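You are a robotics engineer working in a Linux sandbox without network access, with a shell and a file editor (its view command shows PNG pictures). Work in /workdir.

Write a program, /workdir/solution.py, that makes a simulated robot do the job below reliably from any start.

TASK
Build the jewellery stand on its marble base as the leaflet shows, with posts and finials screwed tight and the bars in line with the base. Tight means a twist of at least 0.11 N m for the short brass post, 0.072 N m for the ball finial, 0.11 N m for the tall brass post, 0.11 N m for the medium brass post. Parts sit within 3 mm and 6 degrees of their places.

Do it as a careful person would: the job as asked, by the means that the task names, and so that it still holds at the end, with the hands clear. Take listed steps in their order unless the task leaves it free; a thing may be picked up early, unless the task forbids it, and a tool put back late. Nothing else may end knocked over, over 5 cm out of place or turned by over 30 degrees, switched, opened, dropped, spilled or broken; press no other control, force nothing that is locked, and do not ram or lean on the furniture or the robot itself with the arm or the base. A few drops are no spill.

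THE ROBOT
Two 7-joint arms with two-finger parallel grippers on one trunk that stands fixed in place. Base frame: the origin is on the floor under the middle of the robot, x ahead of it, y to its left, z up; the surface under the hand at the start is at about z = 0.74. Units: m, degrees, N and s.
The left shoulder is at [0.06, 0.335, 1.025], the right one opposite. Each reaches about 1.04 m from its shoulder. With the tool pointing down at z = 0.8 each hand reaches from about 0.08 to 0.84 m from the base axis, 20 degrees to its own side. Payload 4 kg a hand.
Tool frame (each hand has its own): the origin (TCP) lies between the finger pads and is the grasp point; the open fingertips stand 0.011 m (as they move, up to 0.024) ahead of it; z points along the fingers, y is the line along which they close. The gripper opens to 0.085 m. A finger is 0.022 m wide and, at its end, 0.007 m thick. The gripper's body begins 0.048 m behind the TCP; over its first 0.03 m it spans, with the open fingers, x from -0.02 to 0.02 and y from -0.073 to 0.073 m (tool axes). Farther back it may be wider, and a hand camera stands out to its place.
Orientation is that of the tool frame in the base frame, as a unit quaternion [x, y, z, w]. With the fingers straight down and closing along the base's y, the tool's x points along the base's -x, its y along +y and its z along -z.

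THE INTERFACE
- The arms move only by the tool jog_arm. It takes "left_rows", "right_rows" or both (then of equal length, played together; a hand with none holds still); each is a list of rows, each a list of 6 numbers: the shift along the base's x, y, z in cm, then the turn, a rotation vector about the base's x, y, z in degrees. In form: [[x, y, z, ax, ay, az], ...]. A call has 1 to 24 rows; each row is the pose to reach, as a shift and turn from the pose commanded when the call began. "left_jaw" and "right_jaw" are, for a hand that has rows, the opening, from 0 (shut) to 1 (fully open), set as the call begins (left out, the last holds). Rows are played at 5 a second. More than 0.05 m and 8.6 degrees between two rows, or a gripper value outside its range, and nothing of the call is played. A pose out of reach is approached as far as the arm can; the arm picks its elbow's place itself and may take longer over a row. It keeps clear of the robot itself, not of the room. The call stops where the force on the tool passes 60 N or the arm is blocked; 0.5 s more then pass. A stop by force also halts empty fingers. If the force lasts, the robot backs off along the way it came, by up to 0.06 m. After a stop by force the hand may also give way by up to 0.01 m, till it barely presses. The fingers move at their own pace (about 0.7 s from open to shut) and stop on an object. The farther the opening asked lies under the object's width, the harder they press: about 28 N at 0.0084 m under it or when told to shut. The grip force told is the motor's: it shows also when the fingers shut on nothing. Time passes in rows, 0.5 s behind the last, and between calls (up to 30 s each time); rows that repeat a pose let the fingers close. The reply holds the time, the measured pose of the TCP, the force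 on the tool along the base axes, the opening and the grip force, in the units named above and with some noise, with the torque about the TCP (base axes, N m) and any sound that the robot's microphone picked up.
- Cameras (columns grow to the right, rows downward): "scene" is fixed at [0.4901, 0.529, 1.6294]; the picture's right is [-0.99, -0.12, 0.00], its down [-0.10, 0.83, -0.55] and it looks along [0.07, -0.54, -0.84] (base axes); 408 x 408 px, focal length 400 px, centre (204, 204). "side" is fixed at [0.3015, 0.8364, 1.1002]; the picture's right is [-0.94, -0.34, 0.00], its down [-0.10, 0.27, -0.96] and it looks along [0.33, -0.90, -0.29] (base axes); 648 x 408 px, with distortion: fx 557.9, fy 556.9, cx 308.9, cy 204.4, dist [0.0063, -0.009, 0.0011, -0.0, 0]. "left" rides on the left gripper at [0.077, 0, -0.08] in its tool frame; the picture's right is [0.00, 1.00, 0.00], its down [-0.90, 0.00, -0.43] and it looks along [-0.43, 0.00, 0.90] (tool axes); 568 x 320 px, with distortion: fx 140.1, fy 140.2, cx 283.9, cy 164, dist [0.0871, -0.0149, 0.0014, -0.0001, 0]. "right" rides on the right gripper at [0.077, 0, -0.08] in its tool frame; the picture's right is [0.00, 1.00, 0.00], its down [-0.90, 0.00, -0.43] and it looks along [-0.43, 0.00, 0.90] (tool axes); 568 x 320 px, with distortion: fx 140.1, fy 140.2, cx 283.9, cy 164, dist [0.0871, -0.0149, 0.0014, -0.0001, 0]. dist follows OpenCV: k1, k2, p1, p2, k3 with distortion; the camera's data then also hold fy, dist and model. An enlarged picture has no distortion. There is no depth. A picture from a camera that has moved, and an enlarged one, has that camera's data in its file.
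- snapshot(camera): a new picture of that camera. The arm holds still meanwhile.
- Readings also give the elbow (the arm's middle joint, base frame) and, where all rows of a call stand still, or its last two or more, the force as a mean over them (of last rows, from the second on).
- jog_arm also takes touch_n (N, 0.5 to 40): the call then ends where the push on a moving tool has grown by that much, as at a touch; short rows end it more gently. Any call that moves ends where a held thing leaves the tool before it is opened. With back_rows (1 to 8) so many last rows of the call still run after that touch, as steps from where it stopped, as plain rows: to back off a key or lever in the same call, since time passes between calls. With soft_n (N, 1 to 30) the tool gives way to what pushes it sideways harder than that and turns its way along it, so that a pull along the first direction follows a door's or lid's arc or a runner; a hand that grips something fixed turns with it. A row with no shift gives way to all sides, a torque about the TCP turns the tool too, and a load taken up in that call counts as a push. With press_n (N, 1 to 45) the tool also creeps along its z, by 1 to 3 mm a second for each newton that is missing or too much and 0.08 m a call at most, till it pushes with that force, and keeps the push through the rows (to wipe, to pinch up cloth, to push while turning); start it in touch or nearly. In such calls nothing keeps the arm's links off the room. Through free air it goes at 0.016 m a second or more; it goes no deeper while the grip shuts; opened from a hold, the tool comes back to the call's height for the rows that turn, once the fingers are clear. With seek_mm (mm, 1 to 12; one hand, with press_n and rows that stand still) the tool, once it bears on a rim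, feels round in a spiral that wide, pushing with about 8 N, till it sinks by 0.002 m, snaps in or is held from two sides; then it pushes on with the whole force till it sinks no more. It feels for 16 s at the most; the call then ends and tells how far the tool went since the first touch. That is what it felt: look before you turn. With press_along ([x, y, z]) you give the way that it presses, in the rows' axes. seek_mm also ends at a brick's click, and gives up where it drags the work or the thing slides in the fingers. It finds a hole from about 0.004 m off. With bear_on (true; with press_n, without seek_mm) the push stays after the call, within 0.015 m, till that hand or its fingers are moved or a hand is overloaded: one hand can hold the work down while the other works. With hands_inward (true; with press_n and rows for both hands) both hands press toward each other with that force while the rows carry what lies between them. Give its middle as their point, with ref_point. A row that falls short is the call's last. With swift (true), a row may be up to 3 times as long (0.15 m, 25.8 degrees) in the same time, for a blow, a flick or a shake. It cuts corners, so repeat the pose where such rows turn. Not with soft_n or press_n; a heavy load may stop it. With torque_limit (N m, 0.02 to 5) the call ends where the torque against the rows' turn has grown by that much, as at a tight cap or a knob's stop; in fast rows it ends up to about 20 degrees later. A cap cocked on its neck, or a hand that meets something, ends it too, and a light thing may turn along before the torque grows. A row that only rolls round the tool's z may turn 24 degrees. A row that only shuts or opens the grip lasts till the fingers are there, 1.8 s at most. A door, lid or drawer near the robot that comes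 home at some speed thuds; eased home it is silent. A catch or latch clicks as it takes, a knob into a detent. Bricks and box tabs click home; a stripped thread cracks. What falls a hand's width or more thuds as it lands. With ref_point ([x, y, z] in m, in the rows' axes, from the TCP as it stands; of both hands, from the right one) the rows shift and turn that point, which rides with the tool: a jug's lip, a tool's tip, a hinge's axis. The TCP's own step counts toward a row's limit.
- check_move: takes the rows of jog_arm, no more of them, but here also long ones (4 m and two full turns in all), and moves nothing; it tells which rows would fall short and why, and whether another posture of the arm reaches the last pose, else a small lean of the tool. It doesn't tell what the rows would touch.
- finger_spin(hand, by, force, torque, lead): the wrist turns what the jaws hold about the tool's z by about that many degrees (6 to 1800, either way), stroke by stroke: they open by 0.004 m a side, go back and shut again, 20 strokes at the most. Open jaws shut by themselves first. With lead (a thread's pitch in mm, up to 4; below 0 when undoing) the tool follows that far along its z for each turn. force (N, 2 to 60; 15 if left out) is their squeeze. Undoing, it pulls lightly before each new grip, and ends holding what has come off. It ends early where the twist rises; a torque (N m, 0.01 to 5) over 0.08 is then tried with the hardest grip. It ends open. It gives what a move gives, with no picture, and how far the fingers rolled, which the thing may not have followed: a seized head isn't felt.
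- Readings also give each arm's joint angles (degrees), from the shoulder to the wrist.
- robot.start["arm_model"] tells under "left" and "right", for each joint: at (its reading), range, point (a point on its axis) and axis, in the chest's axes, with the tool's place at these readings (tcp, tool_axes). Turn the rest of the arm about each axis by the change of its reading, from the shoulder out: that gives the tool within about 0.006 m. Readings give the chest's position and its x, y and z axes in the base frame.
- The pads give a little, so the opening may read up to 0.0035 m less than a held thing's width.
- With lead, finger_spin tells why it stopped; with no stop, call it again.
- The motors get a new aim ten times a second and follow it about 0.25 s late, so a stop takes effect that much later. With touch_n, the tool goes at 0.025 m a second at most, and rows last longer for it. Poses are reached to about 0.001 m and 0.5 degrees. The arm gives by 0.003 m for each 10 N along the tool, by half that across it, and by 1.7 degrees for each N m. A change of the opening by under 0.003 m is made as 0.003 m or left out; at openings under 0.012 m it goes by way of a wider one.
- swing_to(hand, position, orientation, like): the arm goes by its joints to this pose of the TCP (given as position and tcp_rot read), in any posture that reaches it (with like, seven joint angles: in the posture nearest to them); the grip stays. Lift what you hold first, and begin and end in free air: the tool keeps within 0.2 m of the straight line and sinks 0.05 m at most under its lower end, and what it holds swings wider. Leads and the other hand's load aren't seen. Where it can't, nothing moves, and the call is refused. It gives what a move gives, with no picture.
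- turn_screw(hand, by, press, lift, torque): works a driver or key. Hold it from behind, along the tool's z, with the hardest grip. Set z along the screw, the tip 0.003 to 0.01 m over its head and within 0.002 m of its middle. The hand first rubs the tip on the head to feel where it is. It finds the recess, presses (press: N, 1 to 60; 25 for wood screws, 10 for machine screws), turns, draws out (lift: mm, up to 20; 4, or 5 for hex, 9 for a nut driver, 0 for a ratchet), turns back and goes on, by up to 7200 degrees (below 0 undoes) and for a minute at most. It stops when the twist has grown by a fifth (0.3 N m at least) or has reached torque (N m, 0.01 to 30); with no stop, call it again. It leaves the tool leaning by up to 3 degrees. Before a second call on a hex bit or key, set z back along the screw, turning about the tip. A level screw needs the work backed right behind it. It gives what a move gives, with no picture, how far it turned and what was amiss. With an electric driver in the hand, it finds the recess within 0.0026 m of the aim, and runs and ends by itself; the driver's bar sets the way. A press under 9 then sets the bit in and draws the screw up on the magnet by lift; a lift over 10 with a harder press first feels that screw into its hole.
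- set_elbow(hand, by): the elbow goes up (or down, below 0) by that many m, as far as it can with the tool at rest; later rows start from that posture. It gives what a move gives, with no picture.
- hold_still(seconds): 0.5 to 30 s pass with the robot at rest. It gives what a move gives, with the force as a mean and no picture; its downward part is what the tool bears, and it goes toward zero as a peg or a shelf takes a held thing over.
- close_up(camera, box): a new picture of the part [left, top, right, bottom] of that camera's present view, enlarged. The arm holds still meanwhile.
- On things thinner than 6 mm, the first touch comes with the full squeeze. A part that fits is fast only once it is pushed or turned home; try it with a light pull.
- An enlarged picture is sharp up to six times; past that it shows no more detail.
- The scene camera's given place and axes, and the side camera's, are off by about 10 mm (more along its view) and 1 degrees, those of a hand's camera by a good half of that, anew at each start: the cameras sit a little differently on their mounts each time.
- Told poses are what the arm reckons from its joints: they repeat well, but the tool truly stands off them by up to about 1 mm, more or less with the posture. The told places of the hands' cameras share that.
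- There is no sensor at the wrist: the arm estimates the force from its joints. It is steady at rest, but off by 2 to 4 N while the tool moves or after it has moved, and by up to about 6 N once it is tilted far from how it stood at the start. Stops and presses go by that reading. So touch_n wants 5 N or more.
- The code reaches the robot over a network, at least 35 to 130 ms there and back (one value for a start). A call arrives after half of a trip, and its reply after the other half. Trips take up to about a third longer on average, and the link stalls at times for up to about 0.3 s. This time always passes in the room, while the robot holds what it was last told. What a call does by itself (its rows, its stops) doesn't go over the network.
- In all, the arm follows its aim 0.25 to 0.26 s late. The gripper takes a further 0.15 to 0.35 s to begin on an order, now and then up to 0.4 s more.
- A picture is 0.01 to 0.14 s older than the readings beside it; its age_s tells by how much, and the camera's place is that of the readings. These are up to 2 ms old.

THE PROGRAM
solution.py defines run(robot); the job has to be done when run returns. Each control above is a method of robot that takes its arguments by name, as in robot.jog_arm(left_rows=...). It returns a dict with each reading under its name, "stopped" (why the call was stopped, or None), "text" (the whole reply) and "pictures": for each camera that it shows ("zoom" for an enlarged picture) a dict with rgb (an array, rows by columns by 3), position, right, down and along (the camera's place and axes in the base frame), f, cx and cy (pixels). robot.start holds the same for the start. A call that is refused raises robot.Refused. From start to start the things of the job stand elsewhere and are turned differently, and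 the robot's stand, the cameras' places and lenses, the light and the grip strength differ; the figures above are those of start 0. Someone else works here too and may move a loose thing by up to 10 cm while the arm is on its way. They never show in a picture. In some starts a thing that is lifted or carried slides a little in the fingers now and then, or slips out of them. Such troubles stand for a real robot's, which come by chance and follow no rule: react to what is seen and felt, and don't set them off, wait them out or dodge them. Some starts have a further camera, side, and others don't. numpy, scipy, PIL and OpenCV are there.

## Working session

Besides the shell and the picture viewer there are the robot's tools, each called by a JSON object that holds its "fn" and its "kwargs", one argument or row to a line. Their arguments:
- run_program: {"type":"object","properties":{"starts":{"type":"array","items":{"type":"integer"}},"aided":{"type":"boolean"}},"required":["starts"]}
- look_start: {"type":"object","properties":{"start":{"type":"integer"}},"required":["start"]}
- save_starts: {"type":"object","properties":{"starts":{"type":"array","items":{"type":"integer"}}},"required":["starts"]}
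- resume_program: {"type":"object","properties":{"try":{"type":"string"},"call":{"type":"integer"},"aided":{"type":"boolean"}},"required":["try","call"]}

Start 0 reads:
t: 0.0
left_position: [0.4158, 0.1982, 1.0881]
left_tcp_rot: [-0.002, 1.0, 0.0, 0.001]
left_force: [0.0, 0.0, 0.0]
left_moment: [0.0, 0.0, 0.0]
left_grip_width: 0.0852
left_finger_force: 0.0
left_joint angles: [3.6, 10.3, -20.3, 88.0, 3.6, 82.3, 155.8]
left_elbow: [0.133, 0.3311, 1.4391]
right_position: [0.5036, -0.2041, 1.0326]
right_tcp_rot: [0.0, 1.0, 0.0, 0.0]
right_force: [0.0, 0.0, 0.0]
right_moment: [0.0, 0.0, 0.0]
right_grip_width: 0.0852
right_finger_force: 0.0
right_joint angles: [-17.2, 31.3, -55.4, 80.6, 25.6, 81.2, 142.0]
right_elbow: [0.2618, -0.4009, 1.387]
chest position: [0.0001, -0.0, 1.0248]
chest axes: [[1.0, 0.0004, 0.0], [-0.0004, 1.0, 0.0], [0.0, 0.0, 1.0]]
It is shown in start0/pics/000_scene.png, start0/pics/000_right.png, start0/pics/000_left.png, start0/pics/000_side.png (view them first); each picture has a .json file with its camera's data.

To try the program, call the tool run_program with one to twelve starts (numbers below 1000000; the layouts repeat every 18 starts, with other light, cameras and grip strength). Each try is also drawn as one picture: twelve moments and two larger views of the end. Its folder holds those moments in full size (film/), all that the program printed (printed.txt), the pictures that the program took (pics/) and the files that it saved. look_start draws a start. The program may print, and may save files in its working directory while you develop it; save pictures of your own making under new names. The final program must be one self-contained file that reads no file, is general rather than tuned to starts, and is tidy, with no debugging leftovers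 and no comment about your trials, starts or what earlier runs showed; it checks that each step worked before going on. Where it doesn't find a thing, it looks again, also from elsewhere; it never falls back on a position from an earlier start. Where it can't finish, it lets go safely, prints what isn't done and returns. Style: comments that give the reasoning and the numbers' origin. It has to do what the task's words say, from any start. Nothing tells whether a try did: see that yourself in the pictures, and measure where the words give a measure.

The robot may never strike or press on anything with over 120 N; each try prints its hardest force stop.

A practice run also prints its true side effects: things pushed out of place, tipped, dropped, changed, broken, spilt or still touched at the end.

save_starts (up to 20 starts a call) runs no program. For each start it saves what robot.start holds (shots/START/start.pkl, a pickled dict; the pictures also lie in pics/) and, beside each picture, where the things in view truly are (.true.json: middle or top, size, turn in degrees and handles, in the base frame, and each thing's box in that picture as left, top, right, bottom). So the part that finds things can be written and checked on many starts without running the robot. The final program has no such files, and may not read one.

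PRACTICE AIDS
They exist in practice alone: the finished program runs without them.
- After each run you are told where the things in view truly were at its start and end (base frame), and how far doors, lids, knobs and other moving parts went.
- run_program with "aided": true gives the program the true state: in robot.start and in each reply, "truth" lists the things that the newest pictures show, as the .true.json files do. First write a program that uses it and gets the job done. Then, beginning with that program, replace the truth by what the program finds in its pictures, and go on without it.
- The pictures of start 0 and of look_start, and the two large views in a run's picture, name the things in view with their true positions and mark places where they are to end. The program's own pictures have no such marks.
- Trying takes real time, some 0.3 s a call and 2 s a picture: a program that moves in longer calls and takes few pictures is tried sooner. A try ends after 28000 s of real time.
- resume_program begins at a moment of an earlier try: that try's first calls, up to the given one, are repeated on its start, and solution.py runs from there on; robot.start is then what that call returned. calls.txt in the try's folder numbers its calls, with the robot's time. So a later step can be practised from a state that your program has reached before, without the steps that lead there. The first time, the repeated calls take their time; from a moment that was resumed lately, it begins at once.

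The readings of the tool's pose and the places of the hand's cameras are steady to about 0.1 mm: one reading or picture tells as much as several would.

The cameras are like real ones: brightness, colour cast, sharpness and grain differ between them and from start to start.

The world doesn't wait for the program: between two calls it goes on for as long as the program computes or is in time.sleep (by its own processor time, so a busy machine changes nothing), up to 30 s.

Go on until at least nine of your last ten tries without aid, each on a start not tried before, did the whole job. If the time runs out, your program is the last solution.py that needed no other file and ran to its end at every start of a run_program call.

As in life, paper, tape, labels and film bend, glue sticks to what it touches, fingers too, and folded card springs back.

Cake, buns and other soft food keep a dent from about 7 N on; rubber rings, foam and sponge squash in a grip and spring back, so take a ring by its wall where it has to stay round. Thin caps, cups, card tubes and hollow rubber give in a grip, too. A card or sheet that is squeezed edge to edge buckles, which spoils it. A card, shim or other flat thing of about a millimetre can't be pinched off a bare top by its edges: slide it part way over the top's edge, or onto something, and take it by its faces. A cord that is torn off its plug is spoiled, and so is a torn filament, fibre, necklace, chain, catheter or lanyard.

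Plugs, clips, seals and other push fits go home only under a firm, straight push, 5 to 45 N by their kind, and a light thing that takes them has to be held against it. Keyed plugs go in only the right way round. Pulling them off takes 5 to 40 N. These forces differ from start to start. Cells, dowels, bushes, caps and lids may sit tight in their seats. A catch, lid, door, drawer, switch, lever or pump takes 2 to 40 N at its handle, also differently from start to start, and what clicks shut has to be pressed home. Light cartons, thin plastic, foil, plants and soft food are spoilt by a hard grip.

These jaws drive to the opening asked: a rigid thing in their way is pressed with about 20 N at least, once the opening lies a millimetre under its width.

```bash
cd /workdir; ls -laR . | head -50; for f in start0/pics/*.json; do echo $f; cat $f; echo; done; nproc; free -g; python3 -V; pip list 2>/dev/null
```

```text
.:
total 16
drwxr-xr-x  4 agent agent 4096 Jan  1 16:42 .
drwxr-xr-x 22 root  root  4096 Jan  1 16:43 ..
drwxr-xr-x  2 agent agent 4096 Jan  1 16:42 pics
drwxr-xr-x  3 agent agent 4096 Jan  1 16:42 start0

./pics:
total 8
drwxr-xr-x 2 agent agent 4096 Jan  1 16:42 .
drwxr-xr-x 4 agent agent 4096 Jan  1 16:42 ..

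./start0:
total 12
drwxr-xr-x 3 agent agent 4096 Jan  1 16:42 .
drwxr-xr-x 4 agent agent 4096 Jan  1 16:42 ..
drwxr-xr-x 2 agent agent 4096 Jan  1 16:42 pics

./start0/pics:
total 1192
drwxr-xr-x 2 agent agent   4096 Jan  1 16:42 .
drwxr-xr-x 3 agent agent   4096 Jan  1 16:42 ..
-rw-r--r-- 1 agent agent    270 Jan  1  1970 000_left.json
-rw-r--r-- 1 agent agent 267838 Jan  1  1970 000_left.png
-rw-r--r-- 1 agent agent    274 Jan  1  1970 000_right.json
-rw-r--r-- 1 agent agent 251192 Jan  1  1970 000_right.png
-rw-r--r-- 1 agent agent    198 Jan  1  1970 000_scene.json
-rw-r--r-- 1 agent agent 257432 Jan  1  1970 000_scene.png
-rw-r--r-- 1 agent agent    274 Jan  1  1970 000_side.json
-rw-r--r-- 1 agent agent 412118 Jan  1  1970 000_side.png
start0/pics/000_left.json
{"position": [0.3384, 0.1978, 1.168], "right": [-0.0031, 1.0, -0.0004], "down": [0.902, 0.003, 0.4318], "along": [0.4318, 0.001, -0.902], "f": 140.1, "cx": 283.9, "cy": 164.0, "fy": 140.2, "dist": [0.0871, -0.0149, 0.0014, -0.0001, 0], "model": "radial", "age_s": 0.034}
start0/pics/000_right.json
{"position": [0.4267, -0.2041, 1.1115], "right": [-0.0004, 1.0, 0.0002], "down": [0.9024, 0.0002, 0.4309], "along": [0.4309, 0.0004, -0.9024], "f": 140.1, "cx": 283.9, "cy": 164.0, "fy": 140.2, "dist": [0.0871, -0.0149, 0.0014, -0.0001, 0], "model": "radial", "age_s": 0.03}
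start0/pics/000_scene.json
{"position": [0.4901, 0.529, 1.6294], "right": [-0.9926, -0.1216, 0.0], "down": [-0.1017, 0.8301, -0.5483], "along": [0.0667, -0.5442, -0.8363], "f": 399.9, "cx": 204.0, "cy": 204.0, "age_s": 0.041}
start0/pics/000_side.json
{"position": [0.3015, 0.8364, 1.1002], "right": [-0.9398, -0.3417, 0.0], "down": [-0.0985, 0.2709, -0.9576], "along": [0.3272, -0.8999, -0.2883], "f": 557.9, "cx": 308.9, "cy": 204.4, "fy": 556.9, "dist": [0.0063, -0.009, 0.0011, -0.0, 0], "model": "radial", "age_s": 0.045}
2
               total        used        free      shared  buff/cache   available
Mem:               3           0           3           0           0           3
Swap:              0           0           0
Python 3.13.15
```

View /workdir/start0/pics/000_scene.png

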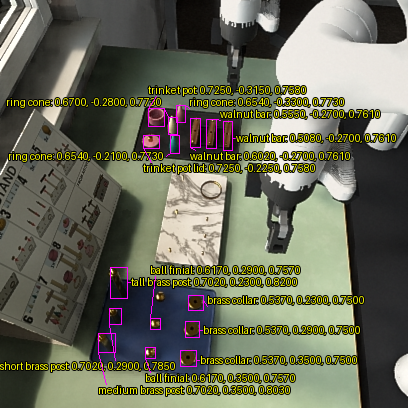

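View /workdir/start0/pics/000_right.png

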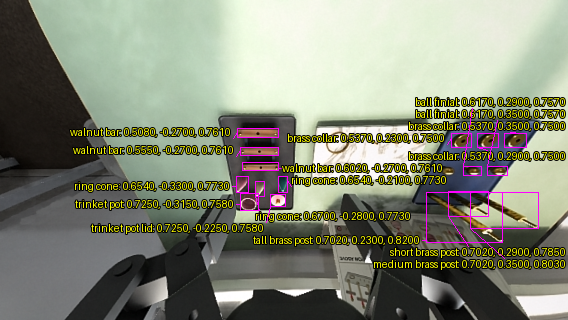

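View /workdir/start0/pics/000_left.png

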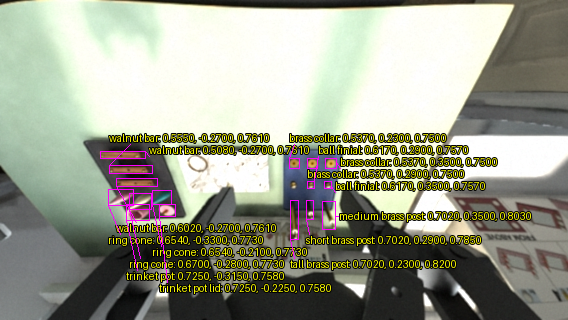

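View /workdir/start0/pics/000_side.png

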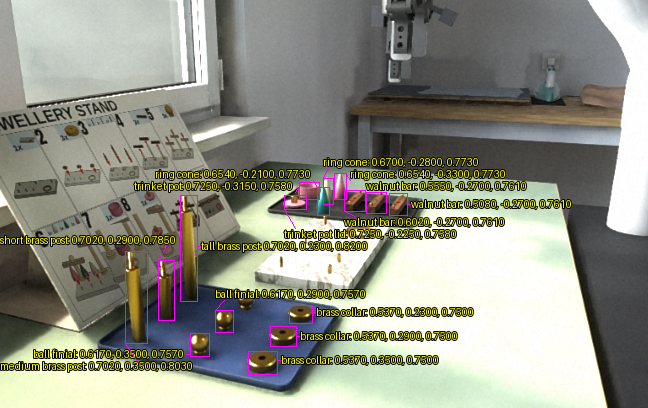

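{"fn": "save_starts", "kwargs": {
  "starts": [0,1,2,3,4,5,6,7,8,9,10,11,12,13,14,15,16,17]
}}

```text
shots/0: start.pkl, pics/000_scene.true.json, pics/000_right.true.json, pics/000_left.true.json, pics/000_side.true.json
shots/1: start.pkl, pics/000_scene.true.json, pics/000_right.true.json, pics/000_left.true.json, pics/000_side.true.json
shots/2: start.pkl, pics/000_scene.true.json, pics/000_right.true.json, pics/000_left.true.json, pics/000_side.true.json
shots/3: start.pkl, pics/000_scene.true.json, pics/000_right.true.json, pics/000_left.true.json, pics/000_side.true.json
shots/4: start.pkl, pics/000_scene.true.json, pics/000_right.true.json, pics/000_left.true.json, pics/000_side.true.json
shots/5: start.pkl, pics/000_scene.true.json, pics/000_right.true.json, pics/000_left.true.json, pics/000_side.true.json
shots/6: start.pkl, pics/000_scene.true.json, pics/000_right.true.json, pics/000_left.true.json, pics/000_side.true.json
shots/7: start.pkl, pics/000_scene.true.json, pics/000_right.true.json, pics/000_left.true.json, pics/000_side.true.json
shots/8: start.pkl, pics/000_scene.true.json, pics/000_right.true.json, pics/000_left.true.json, pics/000_side.true.json
shots/9: start.pkl, pics/000_scene.true.json, pics/000_right.true.json, pics/000_left.true.json, pics/000_side.true.json
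shots/10: start.pkl, pics/000_scene.true.json, pics/000_right.true.json, pics/000_left.true.json, pics/000_side.true.json
shots/11: start.pkl, pics/000_scene.true.json, pics/000_right.true.json, pics/000_left.true.json, pics/000_side.true.json
shots/12: start.pkl, pics/000_scene.true.json, pics/000_right.true.json, pics/000_left.true.json, pics/000_side.true.json
shots/13: start.pkl, pics/000_scene.true.json, pics/000_right.true.json, pics/000_left.true.json, pics/000_side.true.json
shots/14: start.pkl, pics/000_scene.true.json, pics/000_right.true.json, pics/000_left.true.json, pics/000_side.true.json
shots/15: start.pkl, pics/000_scene.true.json, pics/000_right.true.json, pics/000_left.true.json, pics/000_side.true.json
shots/16: start.pkl, pics/000_scene.true.json, pics/000_right.true.json, pics/000_left.true.json, pics/000_side.true.json
shots/17: start.pkl, pics/000_scene.true.json, pics/000_right.true.json, pics/000_left.true.json, pics/000_side.true.json
```

```bash
cd /workdir; cat > solution.py <<'EOF'
import numpy as np
def run(robot):
    print(robot.start.keys())
    print(robot.start['text'])
    print(robot.start['arm_model'])
    print(robot.start.get('truth'))
    r = robot.close_up(camera='side', box=[0,90,250,340])
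    r = robot.close_up(camera='side', box=[0,90,125,215])
    r = robot.close_up(camera='side', box=[100,90,225,215])
    r = robot.close_up(camera='side', box=[20,200,145,325])
    r = robot.close_up(camera='side', box=[120,180,245,305])
    r = robot.close_up(camera='side', box=[240,160,420,300])
    r = robot.close_up(camera='side', box=[100,180,340,400])
    r = robot.close_up(camera='scene', box=[0,100,130,350])
    r = robot.close_up(camera='scene', box=[130,90,250,170])
    r = robot.close_up(camera='scene', box=[140,160,250,270])
    r = robot.close_up(camera='scene', box=[90,260,230,400])
    print(r)
EOF
```

```text
(no output)
```

{"fn": "run_program", "kwargs": {
  "starts": [0],
  "aided": true
}}

```text
start 0: the program ran to its end; ended at 1 s after 11 calls; force stops 0; side effects: none; picture: runs/002_start0/film.png
truly, at the start (base frame, m): brass collar middle [0.537, 0.35, 0.75], turned -90.0 degrees; walnut bar middle [0.508, -0.27, 0.761], turned -90.0 degrees; brass collar middle [0.537, 0.29, 0.75], turned -90.0 degrees; walnut bar middle [0.555, -0.27, 0.761], turned -90.0 degrees; brass collar middle [0.537, 0.23, 0.75], turned -90.0 degrees; walnut bar middle [0.602, -0.27, 0.761], turned -90.0 degrees; ring cone middle [0.654, -0.33, 0.773], turned -90.0 degrees; ring cone middle [0.654, -0.21, 0.773], turned -90.0 degrees; ring cone middle [0.67, -0.28, 0.773], turned -68.0 degrees; trinket pot middle [0.725, -0.315, 0.758], turned -90.0 degrees; trinket pot lid middle [0.725, -0.225, 0.758], turned -90.0 degrees; short brass post middle [0.702, 0.29, 0.785], turned -90.0 degrees; ball finial middle [0.617, 0.35, 0.757], turned -90.0 degrees; tall brass post middle [0.702, 0.23, 0.82], turned -90.0 degrees; ball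 finial middle [0.617, 0.29, 0.757], turned -90.0 degrees; medium brass post middle [0.702, 0.35, 0.803], turned -90.0 degrees
truly, at the end (base frame, m): brass collar middle [0.537, 0.35, 0.75], turned -90.0 degrees; walnut bar middle [0.508, -0.27, 0.761], turned -90.0 degrees; brass collar middle [0.537, 0.29, 0.75], turned -90.0 degrees; walnut bar middle [0.555, -0.27, 0.761], turned -90.0 degrees; brass collar middle [0.537, 0.23, 0.75], turned -90.0 degrees; walnut bar middle [0.602, -0.27, 0.761], turned -90.0 degrees; ring cone middle [0.654, -0.33, 0.773], turned -90.0 degrees; ring cone middle [0.654, -0.21, 0.773], turned -90.0 degrees; ring cone middle [0.67, -0.28, 0.773], turned -68.0 degrees; trinket pot middle [0.725, -0.315, 0.758], turned -90.0 degrees; trinket pot lid middle [0.725, -0.225, 0.758], turned -90.0 degrees; short brass post middle [0.702, 0.29, 0.785], turned -90.0 degrees; ball finial middle [0.617, 0.35, 0.757], turned -90.0 degrees; tall brass post middle [0.702, 0.23, 0.82], turned -90.0 degrees; ball finial middle [0.617, 0.29, 0.757], turned -90.0 degrees; medium brass post middle [0.702, 0.35, 0.803], turned -90.0 degrees
'foot_top_z': [0.745, 0.801]}, {'name': 'ring cone', 'centre': [0.67, -0.28, 0.773], 'size': [0.026, 0.026, 0.056], 'yaw': -68.0, 'tilt': 0, 'foot_top_z': [0.745, 0.801]}, {'name': 'trinket pot', 'centre': [0.725, -0.315, 0.758], 'size': [0.048, 0.047, 0.026], 'yaw': -90.0, 'tilt': 0, 'foot_top_z': [0.745, 0.771]}, {'name': 'trinket pot lid', 'centre': [0.725, -0.225, 0.758], 'size': [0.047, 0.047, 0.026], 'yaw': -90.0, 'tilt': 0, 'foot_top_z': [0.745, 0.771]}, {'name': 'short brass post', 'centre': [0.702, 0.29, 0.785], 'size': [0.016, 0.016, 0.081], 'yaw': -90.0, 'tilt': 0, 'foot_top_z': [0.745, 0.826]},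 {'name': 'ball finial', 'centre': [0.617, 0.35, 0.757], 'size': [0.022, 0.022, 0.024], 'yaw': -90.0, 'tilt': 0, 'foot_top_z': [0.745, 0.769]}, {'name': 'tall brass post', 'centre': [0.702, 0.23, 0.82], 'size': [0.016, 0.016, 0.151], 'yaw': -90.0, 'tilt': 0, 'foot_top_z': [0.745, 0.896]}, {'name': 'ball finial', 'centre': [0.617, 0.29, 0.757], 'size': [0.022, 0.022, 0.024], 'yaw': -90.0, 'tilt': 0, 'foot_top_z': [0.745, 0.769]}, {'name': 'medium brass post', 'centre': [0.702, 0.35, 0.803], 'size': [0.016, 0.016, 0.116], 'yaw': -90.0, 'tilt': 0, 'foot_top_z': [0.745, 0.861]}], 'pictures': {'zoom': {'position': array([0.4901, 0.529 , 1.6294]), 'right': array([-0.9926, -0.1216,  0.    ]), 'down': array([-0.1017,  0.8301, -0.5483]), 'along': array([ 0.0667, -0.5442, -0.8363]), 'f': 1165.5, 'cx': 332.2, 'cy': -163.2, 'age_s': 0.032, 'rgb': array([[[125, 122, 104],
        [115, 113,  96],
        [110, 108,  94],
        ...,
        [211, 223, 184],
        [214, 227, 187],
        [211, 225, 185]],

       [[110, 107,  91],
        [110, 109,  93],
        [ 93,  92,  78],
        ...,
        [214, 226, 187],
        [218, 230, 191],
        [217, 229, 190]],

       [[110, 107,  92],
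        [109, 107,  92],
        [ 77,  75,  62],
        ...,
        [215, 228, 188],
        [218, 230, 192],
        [217, 230, 191]],

       ...,

       [[231, 236, 197],
        [229, 235, 195],
        [230, 236, 195],
        ...,
        [252, 248, 229],
        [252, 249, 230],
        [252, 248, 229]],

       [[231, 236, 197],
        [228, 233, 195],
        [228, 235, 194],
        ...,
        [252, 248, 230],
        [253, 248, 231],
        [252, 248, 230]],

       [[230, 235, 196],
        [227, 233, 194],
        [226, 233, 192],
        ...,
        [252, 248, 230],
        [253, 249, 232],
        [253, 249, 231]]], shape=(408, 408, 3), dtype=uint8)}}}
```

```bash
cd /workdir; ls -R runs/002_start0; cat runs/002_start0/calls.txt; head -c 6000 runs/002_start0/printed.txt; echo; cat shots/0/pics/000_scene.true.json
```

```text
runs/002_start0:
calls.txt
film
film.png
pics
printed.txt
solution.py

runs/002_start0/film:
00_0s.png
01_0s.png
02_0s.png
03_0s.png
04_0s.png
05_0s.png
06_1s.png
07_1s.png
08_1s.png
09_1s.png
10_1s.png
11_1s.png

runs/002_start0/pics:
000_left.json
000_left.png
000_right.json
000_right.png
000_scene.json
000_scene.png
000_side.json
000_side.png
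001_zoom.json
001_zoom.png
002_zoom.json
002_zoom.png
003_zoom.json
003_zoom.png
004_zoom.json
004_zoom.png
005_zoom.json
005_zoom.png
006_zoom.json
006_zoom.png
007_zoom.json
007_zoom.png
008_zoom.json
008_zoom.png
009_zoom.json
009_zoom.png
010_zoom.json
010_zoom.png
011_zoom.json
011_zoom.png
1 0.1 s close_up
2 0.1 s close_up
3 0.2 s close_up
4 0.3 s close_up
5 0.4 s close_up
6 0.5 s close_up
7 0.6 s close_up
8 0.6 s close_up
9 0.7 s close_up
10 0.7 s close_up
11 0.8 s close_up
dict_keys(['stopped', 'text', 't', 'left_position', 'left_tcp_rot', 'left_force', 'left_moment', 'left_grip_width', 'left_finger_force', 'left_joint angles', 'left_elbow', 'right_position', 'right_tcp_rot', 'right_force', 'right_moment', 'right_grip_width', 'right_finger_force', 'right_joint angles', 'right_elbow', 'chest position', 'chest axes', 'truth', 'pictures', 'arm_model'])
t: 0.0
left_position: [0.4158, 0.1982, 1.0881]
left_tcp_rot: [-0.002, 1.0, 0.0, 0.001]
left_force: [0.0, 0.0, 0.0]
left_moment: [0.0, 0.0, 0.0]
left_grip_width: 0.0852
left_finger_force: 0.0
left_joint angles: [3.6, 10.3, -20.3, 88.0, 3.6, 82.3, 155.8]
left_elbow: [0.133, 0.3311, 1.4391]
right_position: [0.5036, -0.2041, 1.0326]
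right_tcp_rot: [0.0, 1.0, 0.0, 0.0]
right_force: [0.0, 0.0, 0.0]
right_moment: [0.0, 0.0, 0.0]
right_grip_width: 0.0852
right_finger_force: 0.0
right_joint angles: [-17.2, 31.3, -55.4, 80.6, 25.6, 81.2, 142.0]
right_elbow: [0.2618, -0.4009, 1.387]
chest position: [0.0001, -0.0, 1.0248]
chest axes: [[1.0, 0.0004, 0.0], [-0.0004, 1.0, 0.0], [0.0, 0.0, 1.0]]
{'left': {'at': [3.58, 10.33, -20.28, 87.96, 3.62, 82.26, 155.79], 'range': [[-175.0, 175.0], [-126.0, 126.0], [-175.0, 175.0], [2.0, 145.0], [-175.0, 175.0], [-117.0, 117.0], [-175.0, 175.0]], 'point': [[0.06, 0.33, -0.1284], [0.0603, 0.3354, 0.0], [0.0984, 0.3394, 0.207], [0.1335, 0.3312, 0.4143], [0.3196, 0.2412, 0.387], [0.4155, 0.1983, 0.3729], [0.4156, 0.1981, 0.2054]], 'axis': [[0.0, 0.0, -1.0], [0.0624, 0.9981, 0.0], [0.179, -0.0112, 0.9838], [0.3988, 0.9149, -0.0622], [0.9052, -0.4036, -0.1332], [0.4073, 0.9133, 0.0004], [0.0015, -0.0003, -1.0]], 'slides': [False, False, False, False, False, False, False], 'tcp': [0.4159, 0.1981, 0.0634], 'tool_axes': [[-1.0, -0.0031, -0.0015], [-0.0031, 1.0, -0.0003], [0.0015, -0.0003, -1.0]]}, 'right': {'at': [-17.17, 31.31, -55.37, 80.61, 25.64, 81.23, 141.96], 'range': [[-175.0, 175.0], [-126.0, 126.0], [-175.0, 175.0], [2.0, 145.0], [-175.0, 175.0], [-117.0, 117.0], [-175.0, 175.0]], 'point': [[0.06, -0.33, -0.1284], [0.0584, -0.3351, 0.0], [0.161, -0.3735, 0.1797], [0.2622, -0.401, 0.3622], [0.4212, -0.2692, 0.3333], [0.5036, -0.2045, 0.3172], [0.5035, -0.2044, 0.1497]], 'axis': [[0.0, 0.0, 1.0], [0.2952, 0.9554, 0.0], [-0.4965, 0.1534, -0.8544], [-0.504, 0.7505, 0.4276], [-0.7783, -0.6092, 0.1519], [-0.6164, 0.7874, -0.0002], [-0.0005, -0.0002, 1.0]], 'slides': [False, False, False, False, False, False, False], 'tcp': [0.5036, -0.2044, 0.0077], 'tool_axes': [[-1.0, -0.0002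, -0.0005], [-0.0002, 1.0, 0.0002], [0.0005, 0.0002, -1.0]]}}
[{'name': 'brass collar', 'centre': [0.537, 0.35, 0.75], 'size': [0.032, 0.03, 0.01], 'yaw': -90.0, 'tilt': 0, 'foot_top_z': [0.745, 0.755]}, {'name': 'walnut bar', 'centre': [0.508, -0.27, 0.761], 'size': [0.098, 0.018, 0.02], 'yaw': -90.0, 'tilt': 0, 'foot_top_z': [0.751, 0.771]}, {'name': 'brass collar', 'centre': [0.537, 0.29, 0.75], 'size': [0.032, 0.03, 0.01], 'yaw': -90.0, 'tilt': 0, 'foot_top_z': [0.745, 0.755]}, {'name': 'walnut bar', 'centre': [0.555, -0.27, 0.761], 'size': [0.098, 0.018, 0.02], 'yaw': -90.0, 'tilt': 0, 'foot_top_z': [0.751, 0.771]}, {'name': 'brass collar', 'centre': [0.537, 0.23, 0.75], 'size': [0.032, 0.03, 0.01], 'yaw': -90.0, 'tilt': 0, 'foot_top_z': [0.745, 0.755]}, {'name': 'walnut bar', 'centre': [0.602, -0.27, 0.761], 'size': [0.098, 0.018, 0.02], 'yaw': -90.0, 'tilt': 0, 'foot_top_z': [0.751, 0.771]}, {'name': 'ring cone', 'centre': [0.654, -0.33, 0.773], 'size': [0.026, 0.026, 0.056], 'yaw': -90.0, 'tilt': 0, 'foot_top_z': [0.745, 0.801]}, {'name': 'ring cone', 'centre': [0.654, -0.21, 0.773], 'size': [0.026, 0.026, 0.056], 'yaw': -90.0, 'tilt': 0, 'foot_top_z': [0.745, 0.801]}, {'name': 'ring cone', 'centre': [0.67, -0.28, 0.773], 'size': [0.026, 0.026, 0.056], 'yaw': -68.0, 'tilt': 0, 'foot_top_z': [0.745, 0.801]}, {'name': 'trinket pot', 'centre': [0.725, -0.315, 0.758], 'size': [0.048, 0.047, 0.026], 'yaw': -90.0, 'tilt': 0, 'foot_top_z': [0.745, 0.771]}, {'name': 'trinket pot lid', 'centre': [0.725, -0.225, 0.758], 'size': [0.047, 0.047, 0.026], 'yaw': -90.0, 'tilt': 0, 'foot_top_z': [0.745, 0.771]}, {'name': 'short brass post', 'centre': [0.702, 0.29, 0.785], 'size': [0.016, 0.016, 0.081], 'yaw': -90.0, 'tilt': 0, 'foot_top_z': [0.745, 0.826]}, {'name': 'ball finial',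 'centre': [0.617, 0.35, 0.757], 'size': [0.022, 0.022, 0.024], 'yaw': -90.0, 'tilt': 0, 'foot_top_z': [0.745, 0.769]}, {'name': 'tall brass post', 'centre': [0.702, 0.23, 0.82], 'size': [0.016, 0.016, 0.151], 'yaw': -90.0, 'tilt': 0, 'foot_top_z': [0.745, 0.896]}, {'name': 'ball finial', 'centre': [0.617, 0.29, 0.757], 'size': [0.022, 0.022, 0.024], 'yaw': -90.0, 'tilt': 0, 'foot_top_z': [0.745, 0.769]}, {'name': 'medium brass post', 'centre': [0.702, 0.35, 0.803], 'size': [0.016, 0.016, 0.116], 'yaw': -90.0, 'tilt': 0, 'foot_top_z': [0.745, 0.861]}]
{'stopped': None, 'text': '2.91 times; it has an f, cx and cy of its own', '2.91 times; it has an f, cx and cy of its own': '', 'truth': [{'name': 'brass collar', 'centre': [0.537, 0.35, 0.75], 'size': [0.032, 0.03, 0.01], 'yaw': -90.0, 'tilt': 0, 'foot_top_z': [0.745, 0.755]}, {'name': 'walnut bar', 'centre': [0.508, -0.27, 0.761], 'size': [0.098, 0.018, 0.02], 'yaw': -90.0, 'tilt': 0, 'foot_top_z': [0.751, 0.771]}, {'name': 'brass collar', 'centre': [0.537, 0.29, 0.75], 'size': [0.032, 0.03, 0.01], 'yaw': -90.0, 'tilt': 0, 'foot_top_z': [0.745, 0.755]}, {'name': 'walnut bar', 'centre': [0.555, -0.27, 0.761], 'size': [0.098, 0.018, 0.02], 'yaw': -90.0, 'tilt': 0, 'foot_top_z': [0.751, 0.771]}, {'name': 'brass collar', 'centre': [0.537, 0.23, 0.75], 'size': [0.032, 0.03, 0.01], 'yaw': -90.0, 'tilt': 0, 'foot_top_z': [0.745, 0.755]}, {'name': 'walnut bar', 'centre': [0.602, -0.27, 0.761], 'size': [0.098, 0.018, 0.02], 'yaw': -90.0, 'tilt': 0, 'foot_top_z': [0.751, 0.771]}, {'name': 'ring cone', 'centre': [0.654, -0.33, 0.773], 'size': [0.026, 0.026, 0.056], 'yaw': -90.0, 'tilt': 0, 'foot_top_z': [0.745, 0.
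{"time_s": 0.0, "things": [{"name": "brass collar", "centre": [0.537, 0.35, 0.75], "size": [0.032, 0.03, 0.01], "yaw": -90.0, "tilt": 0, "foot_top_z": [0.745, 0.755], "box": [180, 350, 196, 366]}, {"name": "walnut bar", "centre": [0.508, -0.27, 0.761], "size": [0.098, 0.018, 0.02], "yaw": -90.0, "tilt": 0, "foot_top_z": [0.751, 0.771], "box": [223, 121, 232, 150]}, {"name": "brass collar", "centre": [0.537, 0.29, 0.75], "size": [0.032, 0.03, 0.01], "yaw": -90.0, "tilt": 0, "foot_top_z": [0.745, 0.755], "box": [185, 321, 199, 337]}, {"name": "walnut bar", "centre": [0.555, -0.27, 0.761], "size": [0.098, 0.018, 0.02], "yaw": -90.0, "tilt": 0, "foot_top_z": [0.751, 0.771], "box": [206, 119, 216, 148]}, {"name": "brass collar", "centre": [0.537, 0.23, 0.75], "size": [0.032, 0.03, 0.01], "yaw": -90.0, "tilt": 0, "foot_top_z": [0.745, 0.755], "box": [188, 295, 203, 310]}, {"name": "walnut bar", "centre": [0.602, -0.27, 0.761], "size": [0.098, 0.018, 0.02], "yaw": -90.0, "tilt": 0, "foot_top_z": [0.751, 0.771], "box": [190, 118, 200, 147]}, {"name": "ring cone", "centre": [0.654, -0.33, 0.773], "size": [0.026, 0.026, 0.056], "yaw": -90.0, "tilt": 0, "foot_top_z": [0.745, 0.801], "box": [176, 105, 185, 122]}, {"name": "ring cone", "centre": [0.654, -0.21, 0.773], "size": [0.026, 0.026, 0.056], "yaw": -90.0, "tilt": 0, "foot_top_z": [0.745, 0.801], "box": [170, 135, 179, 153]}, {"name": "ring cone", "centre": [0.67, -0.28, 0.773], "size": [0.026, 0.026, 0.056], "yaw": -68.0, "tilt": 0, "foot_top_z": [0.745, 0.801], "box": [168, 117, 177, 134]}, {"name": "trinket pot", "centre": [0.725, -0.315, 0.758], "size": [0.048, 0.047, 0.026], "yaw": -90.0, "tilt": 0, "foot_top_z": [0.745, 0.771], "box": [148, 108, 164, 126]}, {"name": "trinket pot lid", "centre": [0.725, -0.225, 0.758], "size":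 [0.047, 0.047, 0.026], "yaw": -90.0, "tilt": 0, "foot_top_z": [0.745, 0.771], "box": [143, 135, 159, 148]}, {"name": "short brass post", "centre": [0.702, 0.29, 0.785], "size": [0.016, 0.016, 0.081], "yaw": -90.0, "tilt": 0, "foot_top_z": [0.745, 0.826], "box": [109, 308, 121, 324]}, {"name": "ball finial", "centre": [0.617, 0.35, 0.757], "size": [0.022, 0.022, 0.024], "yaw": -90.0, "tilt": 0, "foot_top_z": [0.745, 0.769], "box": [145, 347, 155, 358]}, {"name": "tall brass post", "centre": [0.702, 0.23, 0.82], "size": [0.016, 0.016, 0.151], "yaw": -90.0, "tilt": 0, "foot_top_z": [0.745, 0.896], "box": [110, 267, 127, 298]}, {"name": "ball finial", "centre": [0.617, 0.29, 0.757], "size": [0.022, 0.022, 0.024], "yaw": -90.0, "tilt": 0, "foot_top_z": [0.745, 0.769], "box": [150, 318, 160, 329]}, {"name": "medium brass post", "centre": [0.702, 0.35, 0.803], "size": [0.016, 0.016, 0.116], "yaw": -90.0, "tilt": 0, "foot_top_z": [0.745, 0.861], "box": [98, 333, 115, 352]}]}
```

View /workdir/runs/002_start0/pics/001_zoom.png

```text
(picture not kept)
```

View /workdir/runs/002_start0/pics/006_zoom.png

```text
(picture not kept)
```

View /workdir/runs/002_start0/pics/007_zoom.png

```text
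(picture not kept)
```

View /workdir/runs/002_start0/film.png

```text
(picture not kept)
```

```bash
cd /workdir; mkdir -p tmp; cat > tmp/mont.py <<'EOF'
import pickle, numpy as np, cv2, json
for cam,cols,name in (('scene',3,'scene'),('side',2,'side')):
    ims=[]
    for s in range(18):
        d=pickle.load(open(f'shots/{s}/start.pkl','rb'))
        if cam in d['pictures']:
            im=d['pictures'][cam]['rgb'][:,:,::-1].copy()
            cv2.putText(im,str(s),(5,25),0,0.9,(0,0,255),2)
            ims.append(im)
    n=cols*3
    for k in range(0,len(ims),n):
        sub=ims[k:k+n]
        cv2.imwrite(f'tmp/{name}_{k//n}.png',np.vstack([np.hstack(sub[i:i+cols]) for i in range(0,n,cols)]))
for s in range(18):
    d=pickle.load(open(f'shots/{s}/start.pkl','rb'))
    print(s,d['left_position'],d['left_tcp_rot'],d['right_position'],d['right_tcp_rot'],d['chest position'],d['chest axes'][0], {k:(v['rgb'].shape,v['f']) for k,v in d['pictures'].items()}, d['pictures']['scene']['position'])
    th={}
    for cam in ('scene','side','left','right'):
        for t in json.load(open(f'shots/{s}/pics/000_{cam}.true.json'))['things']:
            th[(t['name'],tuple(t['centre']))]=t
    for k in sorted(th): print('    ',k,th[k]['size'],th[k]['yaw'],th[k]['foot_top_z']) if s<4 else None
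EOF
python3 tmp/mont.py
```

```text
0 [0.4158, 0.1982, 1.0881] [-0.002, 1.0, 0.0, 0.001] [0.5036, -0.2041, 1.0326] [0.0, 1.0, 0.0, 0.0] [0.0001, -0.0, 1.0248] [1.0, 0.0004, 0.0] {'scene': ((408, 408, 3), 399.9), 'right': ((320, 568, 3), 140.1), 'left': ((320, 568, 3), 140.1), 'side': ((408, 648, 3), 557.9)} [0.4901 0.529  1.6294]
     ('ball finial', (0.617, 0.29, 0.757)) [0.022, 0.022, 0.024] -90.0 [0.745, 0.769]
     ('ball finial', (0.617, 0.35, 0.757)) [0.022, 0.022, 0.024] -90.0 [0.745, 0.769]
     ('brass collar', (0.537, 0.23, 0.75)) [0.032, 0.03, 0.01] -90.0 [0.745, 0.755]
     ('brass collar', (0.537, 0.29, 0.75)) [0.032, 0.03, 0.01] -90.0 [0.745, 0.755]
     ('brass collar', (0.537, 0.35, 0.75)) [0.032, 0.03, 0.01] -90.0 [0.745, 0.755]
     ('medium brass post', (0.702, 0.35, 0.803)) [0.016, 0.016, 0.116] -90.0 [0.745, 0.861]
     ('ring cone', (0.654, -0.33, 0.773)) [0.026, 0.026, 0.056] -90.0 [0.745, 0.801]
     ('ring cone', (0.654, -0.21, 0.773)) [0.026, 0.026, 0.056] -90.0 [0.745, 0.801]
     ('ring cone', (0.67, -0.28, 0.773)) [0.026, 0.026, 0.056] -68.0 [0.745, 0.801]
     ('short brass post', (0.702, 0.29, 0.785)) [0.016, 0.016, 0.081] -90.0 [0.745, 0.826]
     ('tall brass post', (0.702, 0.23, 0.82)) [0.016, 0.016, 0.151] -90.0 [0.745, 0.896]
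     ('trinket pot', (0.725, -0.315, 0.758)) [0.048, 0.047, 0.026] -90.0 [0.745, 0.771]
     ('trinket pot lid', (0.725, -0.225, 0.758)) [0.047, 0.047, 0.026] -90.0 [0.745, 0.771]
     ('walnut bar', (0.508, -0.27, 0.761)) [0.098, 0.018, 0.02] -90.0 [0.751, 0.771]
     ('walnut bar', (0.555, -0.27, 0.761)) [0.098, 0.018, 0.02] -90.0 [0.751, 0.771]
     ('walnut bar', (0.602, -0.27, 0.761)) [0.098, 0.018, 0.02] -90.0 [0.751, 0.771]
1 [0.4267, 0.171, 1.0783] [0.0, 1.0, 0.0, 0.0] [0.5189, -0.1602, 0.9881] [-0.001, 1.0, 0.0, 0.0] [0.0, 0.0, 1.0248] [1.0, 0.0004, 0.0] {'scene': ((408, 408, 3), 560.5), 'right': ((320, 568, 3), 140.1), 'left': ((320, 568, 3), 140.1), 'side': ((408, 648, 3), 570.9)} [0.0403 0.8862 1.5886]
     ('ball finial', (0.6, 0.278, 0.757)) [0.022, 0.022, 0.024] -94.0 [0.745, 0.769]
     ('ball finial', (0.604, 0.338, 0.757)) [0.022, 0.022, 0.024] -94.0 [0.745, 0.769]
     ('brass collar', (0.517, 0.223, 0.75)) [0.032, 0.03, 0.01] -94.0 [0.745, 0.755]
     ('brass collar', (0.521, 0.283, 0.75)) [0.032, 0.03, 0.01] -94.0 [0.745, 0.755]
     ('brass collar', (0.524, 0.343, 0.75)) [0.032, 0.03, 0.01] -94.0 [0.745, 0.755]
     ('medium brass post', (0.689, 0.332, 0.803)) [0.016, 0.016, 0.116] -94.0 [0.745, 0.861]
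     ('ring cone', (0.654, -0.27, 0.773)) [0.026, 0.026, 0.056] -90.0 [0.745, 0.801]
     ('ring cone', (0.654, -0.21, 0.773)) [0.026, 0.026, 0.056] -90.0 [0.745, 0.801]
     ('ring cone', (0.657, -0.32, 0.773)) [0.026, 0.026, 0.056] 135.0 [0.745, 0.801]
     ('short brass post', (0.685, 0.273, 0.785)) [0.016, 0.016, 0.081] -94.0 [0.745, 0.826]
     ('tall brass post', (0.681, 0.213, 0.82)) [0.016, 0.016, 0.151] -94.0 [0.745, 0.896]
     ('trinket pot', (0.725, -0.315, 0.758)) [0.048, 0.047, 0.026] -90.0 [0.745, 0.771]
     ('trinket pot lid', (0.739, -0.206, 0.758)) [0.047, 0.047, 0.026] -100.0 [0.745, 0.771]
     ('walnut bar', (0.508, -0.27, 0.761)) [0.098, 0.018, 0.02] -90.0 [0.751, 0.771]
     ('walnut bar', (0.552, -0.323, 0.761)) [0.098, 0.018, 0.02] 81.0 [0.751, 0.771]
     ('walnut bar', (0.602, -0.27, 0.761)) [0.098, 0.018, 0.02] -90.0 [0.751, 0.771]
2 [0.4164, 0.1954, 1.0732] [0.0, 1.0, 0.0, 0.0] [0.4997, -0.2141, 1.005] [-0.001, 1.0, 0.0, 0.0] [-0.0, -0.0001, 1.0247] [1.0, 0.0004, 0.0] {'scene': ((408, 408, 3), 456.9), 'right': ((320, 568, 3), 140.1), 'left': ((320, 568, 3), 140.1), 'side': ((408, 648, 3), 570.9)} [0.3337 0.7316 1.3745]
     ('ball finial', (0.617, 0.285, 0.757)) [0.022, 0.022, 0.024] -91.0 [0.745, 0.769]
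     ('ball finial', (0.618, 0.345, 0.757)) [0.022, 0.022, 0.024] -91.0 [0.745, 0.769]
     ('brass collar', (0.536, 0.227, 0.75)) [0.032, 0.03, 0.01] -91.0 [0.745, 0.755]
     ('brass collar', (0.537, 0.287, 0.75)) [0.032, 0.03, 0.01] -91.0 [0.745, 0.755]
     ('brass collar', (0.538, 0.347, 0.75)) [0.032, 0.03, 0.01] -91.0 [0.745, 0.755]
     ('medium brass post', (0.703, 0.344, 0.803)) [0.016, 0.016, 0.116] -91.0 [0.745, 0.861]
     ('ring cone', (0.654, -0.33, 0.773)) [0.026, 0.026, 0.056] -90.0 [0.745, 0.801]
     ('ring cone', (0.654, -0.21, 0.773)) [0.026, 0.026, 0.056] -90.0 [0.745, 0.801]
     ('ring cone', (0.749, -0.095, 0.749)) [0.026, 0.026, 0.056] -34.0 [0.727, 0.771]
     ('short brass post', (0.702, 0.284, 0.785)) [0.016, 0.016, 0.081] -91.0 [0.745, 0.826]
     ('tall brass post', (0.701, 0.224, 0.82)) [0.016, 0.016, 0.151] -91.0 [0.745, 0.896]
     ('trinket pot', (0.725, -0.315, 0.758)) [0.048, 0.047, 0.026] -90.0 [0.745, 0.771]
     ('trinket pot lid', (0.725, -0.225, 0.758)) [0.047, 0.047, 0.026] -90.0 [0.745, 0.771]
     ('walnut bar', (0.508, -0.27, 0.761)) [0.098, 0.018, 0.02] -90.0 [0.751, 0.771]
     ('walnut bar', (0.555, -0.27, 0.761)) [0.098, 0.018, 0.02] -90.0 [0.751, 0.771]
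     ('walnut bar', (0.602, -0.27, 0.761)) [0.098, 0.018, 0.02] -90.0 [0.751, 0.771]
3 [0.4764, 0.2632, 1.0609] [-0.001, 1.0, 0.001, 0.0] [0.5019, -0.209, 1.0432] [0.0, 1.0, 0.001, 0.001] [-0.0, 0.0001, 1.0247] [1.0, 0.0004, 0.0] {'scene': ((408, 408, 3), 543.8), 'right': ((320, 568, 3), 140.1), 'left': ((320, 568, 3), 140.1), 'side': ((408, 648, 3), 570.9)} [0.9322 0.8656 1.7746]
     ('ball finial', (0.656, 0.329, 0.757)) [0.022, 0.022, 0.024] -91.0 [0.745, 0.769]
     ('ball finial', (0.657, 0.389, 0.757)) [0.022, 0.022, 0.024] -91.0 [0.745, 0.769]
     ('brass collar', (0.574, 0.27, 0.75)) [0.032, 0.03, 0.01] -91.0 [0.745, 0.755]
     ('brass collar', (0.576, 0.33, 0.75)) [0.032, 0.03, 0.01] -91.0 [0.745, 0.755]
     ('brass collar', (0.577, 0.39, 0.75)) [0.032, 0.03, 0.01] -91.0 [0.745, 0.755]
     ('medium brass post', (0.742, 0.387, 0.803)) [0.016, 0.016, 0.116] -91.0 [0.745, 0.861]
     ('ring cone', (0.704, -0.28, 0.773)) [0.026, 0.026, 0.056] -90.0 [0.745, 0.801]
     ('ring cone', (0.704, -0.22, 0.773)) [0.026, 0.026, 0.056] -90.0 [0.745, 0.801]
     ('ring cone', (0.704, -0.16, 0.773)) [0.026, 0.026, 0.056] -90.0 [0.745, 0.801]
     ('short brass post', (0.741, 0.327, 0.785)) [0.016, 0.016, 0.081] -91.0 [0.745, 0.826]
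     ('tall brass post', (0.739, 0.267, 0.82)) [0.016, 0.016, 0.151] -91.0 [0.745, 0.896]
     ('trinket pot', (0.775, -0.265, 0.758)) [0.048, 0.047, 0.026] -90.0 [0.745, 0.771]
     ('trinket pot lid', (0.775, -0.175, 0.758)) [0.047, 0.047, 0.026] -90.0 [0.745, 0.771]
     ('walnut bar', (0.558, -0.22, 0.761)) [0.098, 0.018, 0.02] -90.0 [0.751, 0.771]
     ('walnut bar', (0.605, -0.22, 0.761)) [0.098, 0.018, 0.02] -90.0 [0.751, 0.771]
     ('walnut bar', (0.652, -0.22, 0.761)) [0.098, 0.018, 0.02] -90.0 [0.751, 0.771]
4 [0.4443, 0.119, 1.068] [-0.001, 1.0, 0.0, 0.0] [0.5007, -0.2109, 1.0326] [-0.001, 1.0, 0.0, 0.0] [-0.0, 0.0001, 1.0248] [1.0, 0.0004, 0.0] {'scene': ((408, 408, 3), 469.6), 'right': ((320, 568, 3), 140.1), 'left': ((320, 568, 3), 140.1), 'side': ((408, 648, 3), 570.9)} [0.3945 0.7204 1.3523]
5 [0.5133, 0.1797, 1.0377] [0.0, 1.0, 0.0, 0.002] [0.5024, -0.2077, 1.0444] [0.0, 1.0, 0.0, 0.001] [0.0002, -0.0, 1.0247] [1.0, 0.0004, 0.0] {'scene': ((408, 408, 3), 513.7), 'right': ((320, 568, 3), 140.1), 'left': ((320, 568, 3), 140.1), 'side': ((408, 648, 3), 544.9)} [0.9149 0.6786 1.8706]
6 [0.4493, 0.098, 1.0571] [0.0, 1.0, -0.001, 0.0] [0.4509, -0.3026, 1.0892] [-0.002, 1.0, 0.0, 0.001] [0.0001, 0.0002, 1.0247] [1.0, 0.0004, 0.0] {'scene': ((408, 408, 3), 560.5), 'right': ((320, 568, 3), 140.1), 'left': ((320, 568, 3), 140.1), 'side': ((408, 648, 3), 570.9)} [0.1191 0.5053 1.9117]
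7 [0.4285, 0.1659, 1.0726] [-0.001, 1.0, -0.001, 0.0] [0.507, -0.196, 1.0541] [-0.001, 1.0, 0.0, 0.001] [-0.0, -0.0, 1.0248] [1.0, 0.0004, 0.0] {'scene': ((408, 408, 3), 463.4), 'right': ((320, 568, 3), 140.1), 'left': ((320, 568, 3), 140.1), 'side': ((408, 648, 3), 553.5)} [0.3161 0.7335 1.385 ]
8 [0.5037, 0.2041, 1.0194] [0.0, 1.0, 0.0, 0.0] [0.5185, -0.1624, 1.0245] [0.0, 1.0, 0.0, 0.0] [-0.0002, 0.0001, 1.0247] [1.0, 0.0, 0.0] {'scene': ((408, 408, 3), 344.2), 'right': ((320, 568, 3), 140.1), 'left': ((320, 568, 3), 140.1), 'side': ((408, 648, 3), 570.9)} [0.8894 0.5268 1.5239]
9 [0.5092, 0.29, 1.0383] [0.0, 1.0, 0.0, 0.0] [0.508, -0.1939, 1.0362] [0.001, 1.0, 0.0, 0.0] [0.0001, -0.0001, 1.0249] [1.0, 0.0, 0.0] {'scene': ((408, 408, 3), 410.0), 'right': ((320, 568, 3), 140.1), 'left': ((320, 568, 3), 140.1), 'side': ((408, 648, 3), 562.1)} [0.7285 0.8046 1.3871]
10 [0.438, 0.1405, 1.0759] [0.0, 1.0, 0.0, 0.0] [0.3608, -0.693, 1.0122] [0.001, 1.0, 0.0, -0.001] [-0.0001, 0.0001, 1.0247] [1.0, 0.0004, 0.0] {'scene': ((408, 408, 3), 470.4), 'right': ((320, 568, 3), 140.1), 'left': ((320, 568, 3), 140.1), 'side': ((408, 648, 3), 570.9)} [ 0.2561 -0.7304  1.681 ]
11 [0.4509, 0.3028, 1.0904] [0.0, 1.0, -0.001, -0.001] [0.5276, -0.1309, 1.0307] [-0.001, 1.0, 0.001, 0.0] [-0.0002, -0.0001, 1.0249] [1.0, 0.0004, 0.0] {'scene': ((408, 408, 3), 365.0), 'right': ((320, 568, 3), 140.1), 'left': ((320, 568, 3), 140.1), 'side': ((408, 648, 3), 570.9)} [0.7903 0.6128 1.6189]
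12 [0.4771, 0.2596, 1.075] [0.001, 1.0, 0.001, 0.0] [0.5065, -0.1951, 1.051] [0.001, 1.0, 0.0, 0.0] [0.0, -0.0001, 1.0249] [1.0, 0.0, 0.0] {'scene': ((408, 408, 3), 560.5), 'right': ((320, 568, 3), 140.1), 'left': ((320, 568, 3), 140.1), 'side': ((408, 648, 3), 570.9)} [ 0.0135 -0.832   2.1842]
13 [0.4882, 0.2387, 1.0645] [-0.001, 1.0, 0.0, 0.0] [0.4151, -0.1977, 1.0824] [-0.001, 1.0, 0.0, 0.0] [0.0, -0.0001, 1.0248] [1.0, 0.0004, 0.0] {'scene': ((408, 408, 3), 449.3), 'right': ((320, 568, 3), 140.1), 'left': ((320, 568, 3), 140.1), 'side': ((408, 648, 3), 570.9)} [ 0.3739 -0.5184  1.5739]
14 [0.5068, 0.2831, 1.0226] [-0.001, 1.0, -0.001, -0.001] [0.5048, -0.2009, 1.0535] [0.0, 1.0, 0.0, 0.0] [-0.0, 0.0, 1.0247] [1.0, 0.0, 0.0] {'scene': ((408, 408, 3), 392.3), 'right': ((320, 568, 3), 140.1), 'left': ((320, 568, 3), 140.1), 'side': ((408, 648, 3), 570.9)} [ 0.2575 -0.6841  1.3835]
15 [0.5203, 0.1569, 1.0067] [0.0, 1.0, 0.0, 0.0] [0.4785, -0.2577, 1.0353] [0.0, 1.0, 0.0, 0.001] [0.0002, 0.0002, 1.0248] [1.0, 0.0004, 0.0] {'scene': ((408, 408, 3), 449.3), 'right': ((320, 568, 3), 140.1), 'left': ((320, 568, 3), 140.1), 'side': ((408, 648, 3), 531.8)} [ 0.4401 -0.8146  1.3974]
16 [0.4566, 0.2947, 1.0735] [-0.001, 1.0, 0.0, 0.0] [0.4396, -0.1345, 1.0738] [0.0, 1.0, 0.0, 0.0] [0.0001, -0.0, 1.0247] [1.0, 0.0004, 0.0] {'scene': ((408, 408, 3), 440.2), 'right': ((320, 568, 3), 140.1), 'left': ((320, 568, 3), 140.1), 'side': ((408, 648, 3), 570.9)} [0.4153 0.763  1.4443]
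17 [0.4849, 0.2447, 1.0343] [0.0, 1.0, 0.0, 0.0] [0.5324, -0.1085, 1.0036] [0.0, 1.0, 0.0, -0.001] [0.0001, -0.0001, 1.0248] [1.0, 0.0, 0.0] {'scene': ((408, 408, 3), 348.0), 'right': ((320, 568, 3), 140.1), 'left': ((320, 568, 3), 140.1), 'side': ((408, 648, 3), 570.9)} [0.8801 0.6359 1.4766]
```

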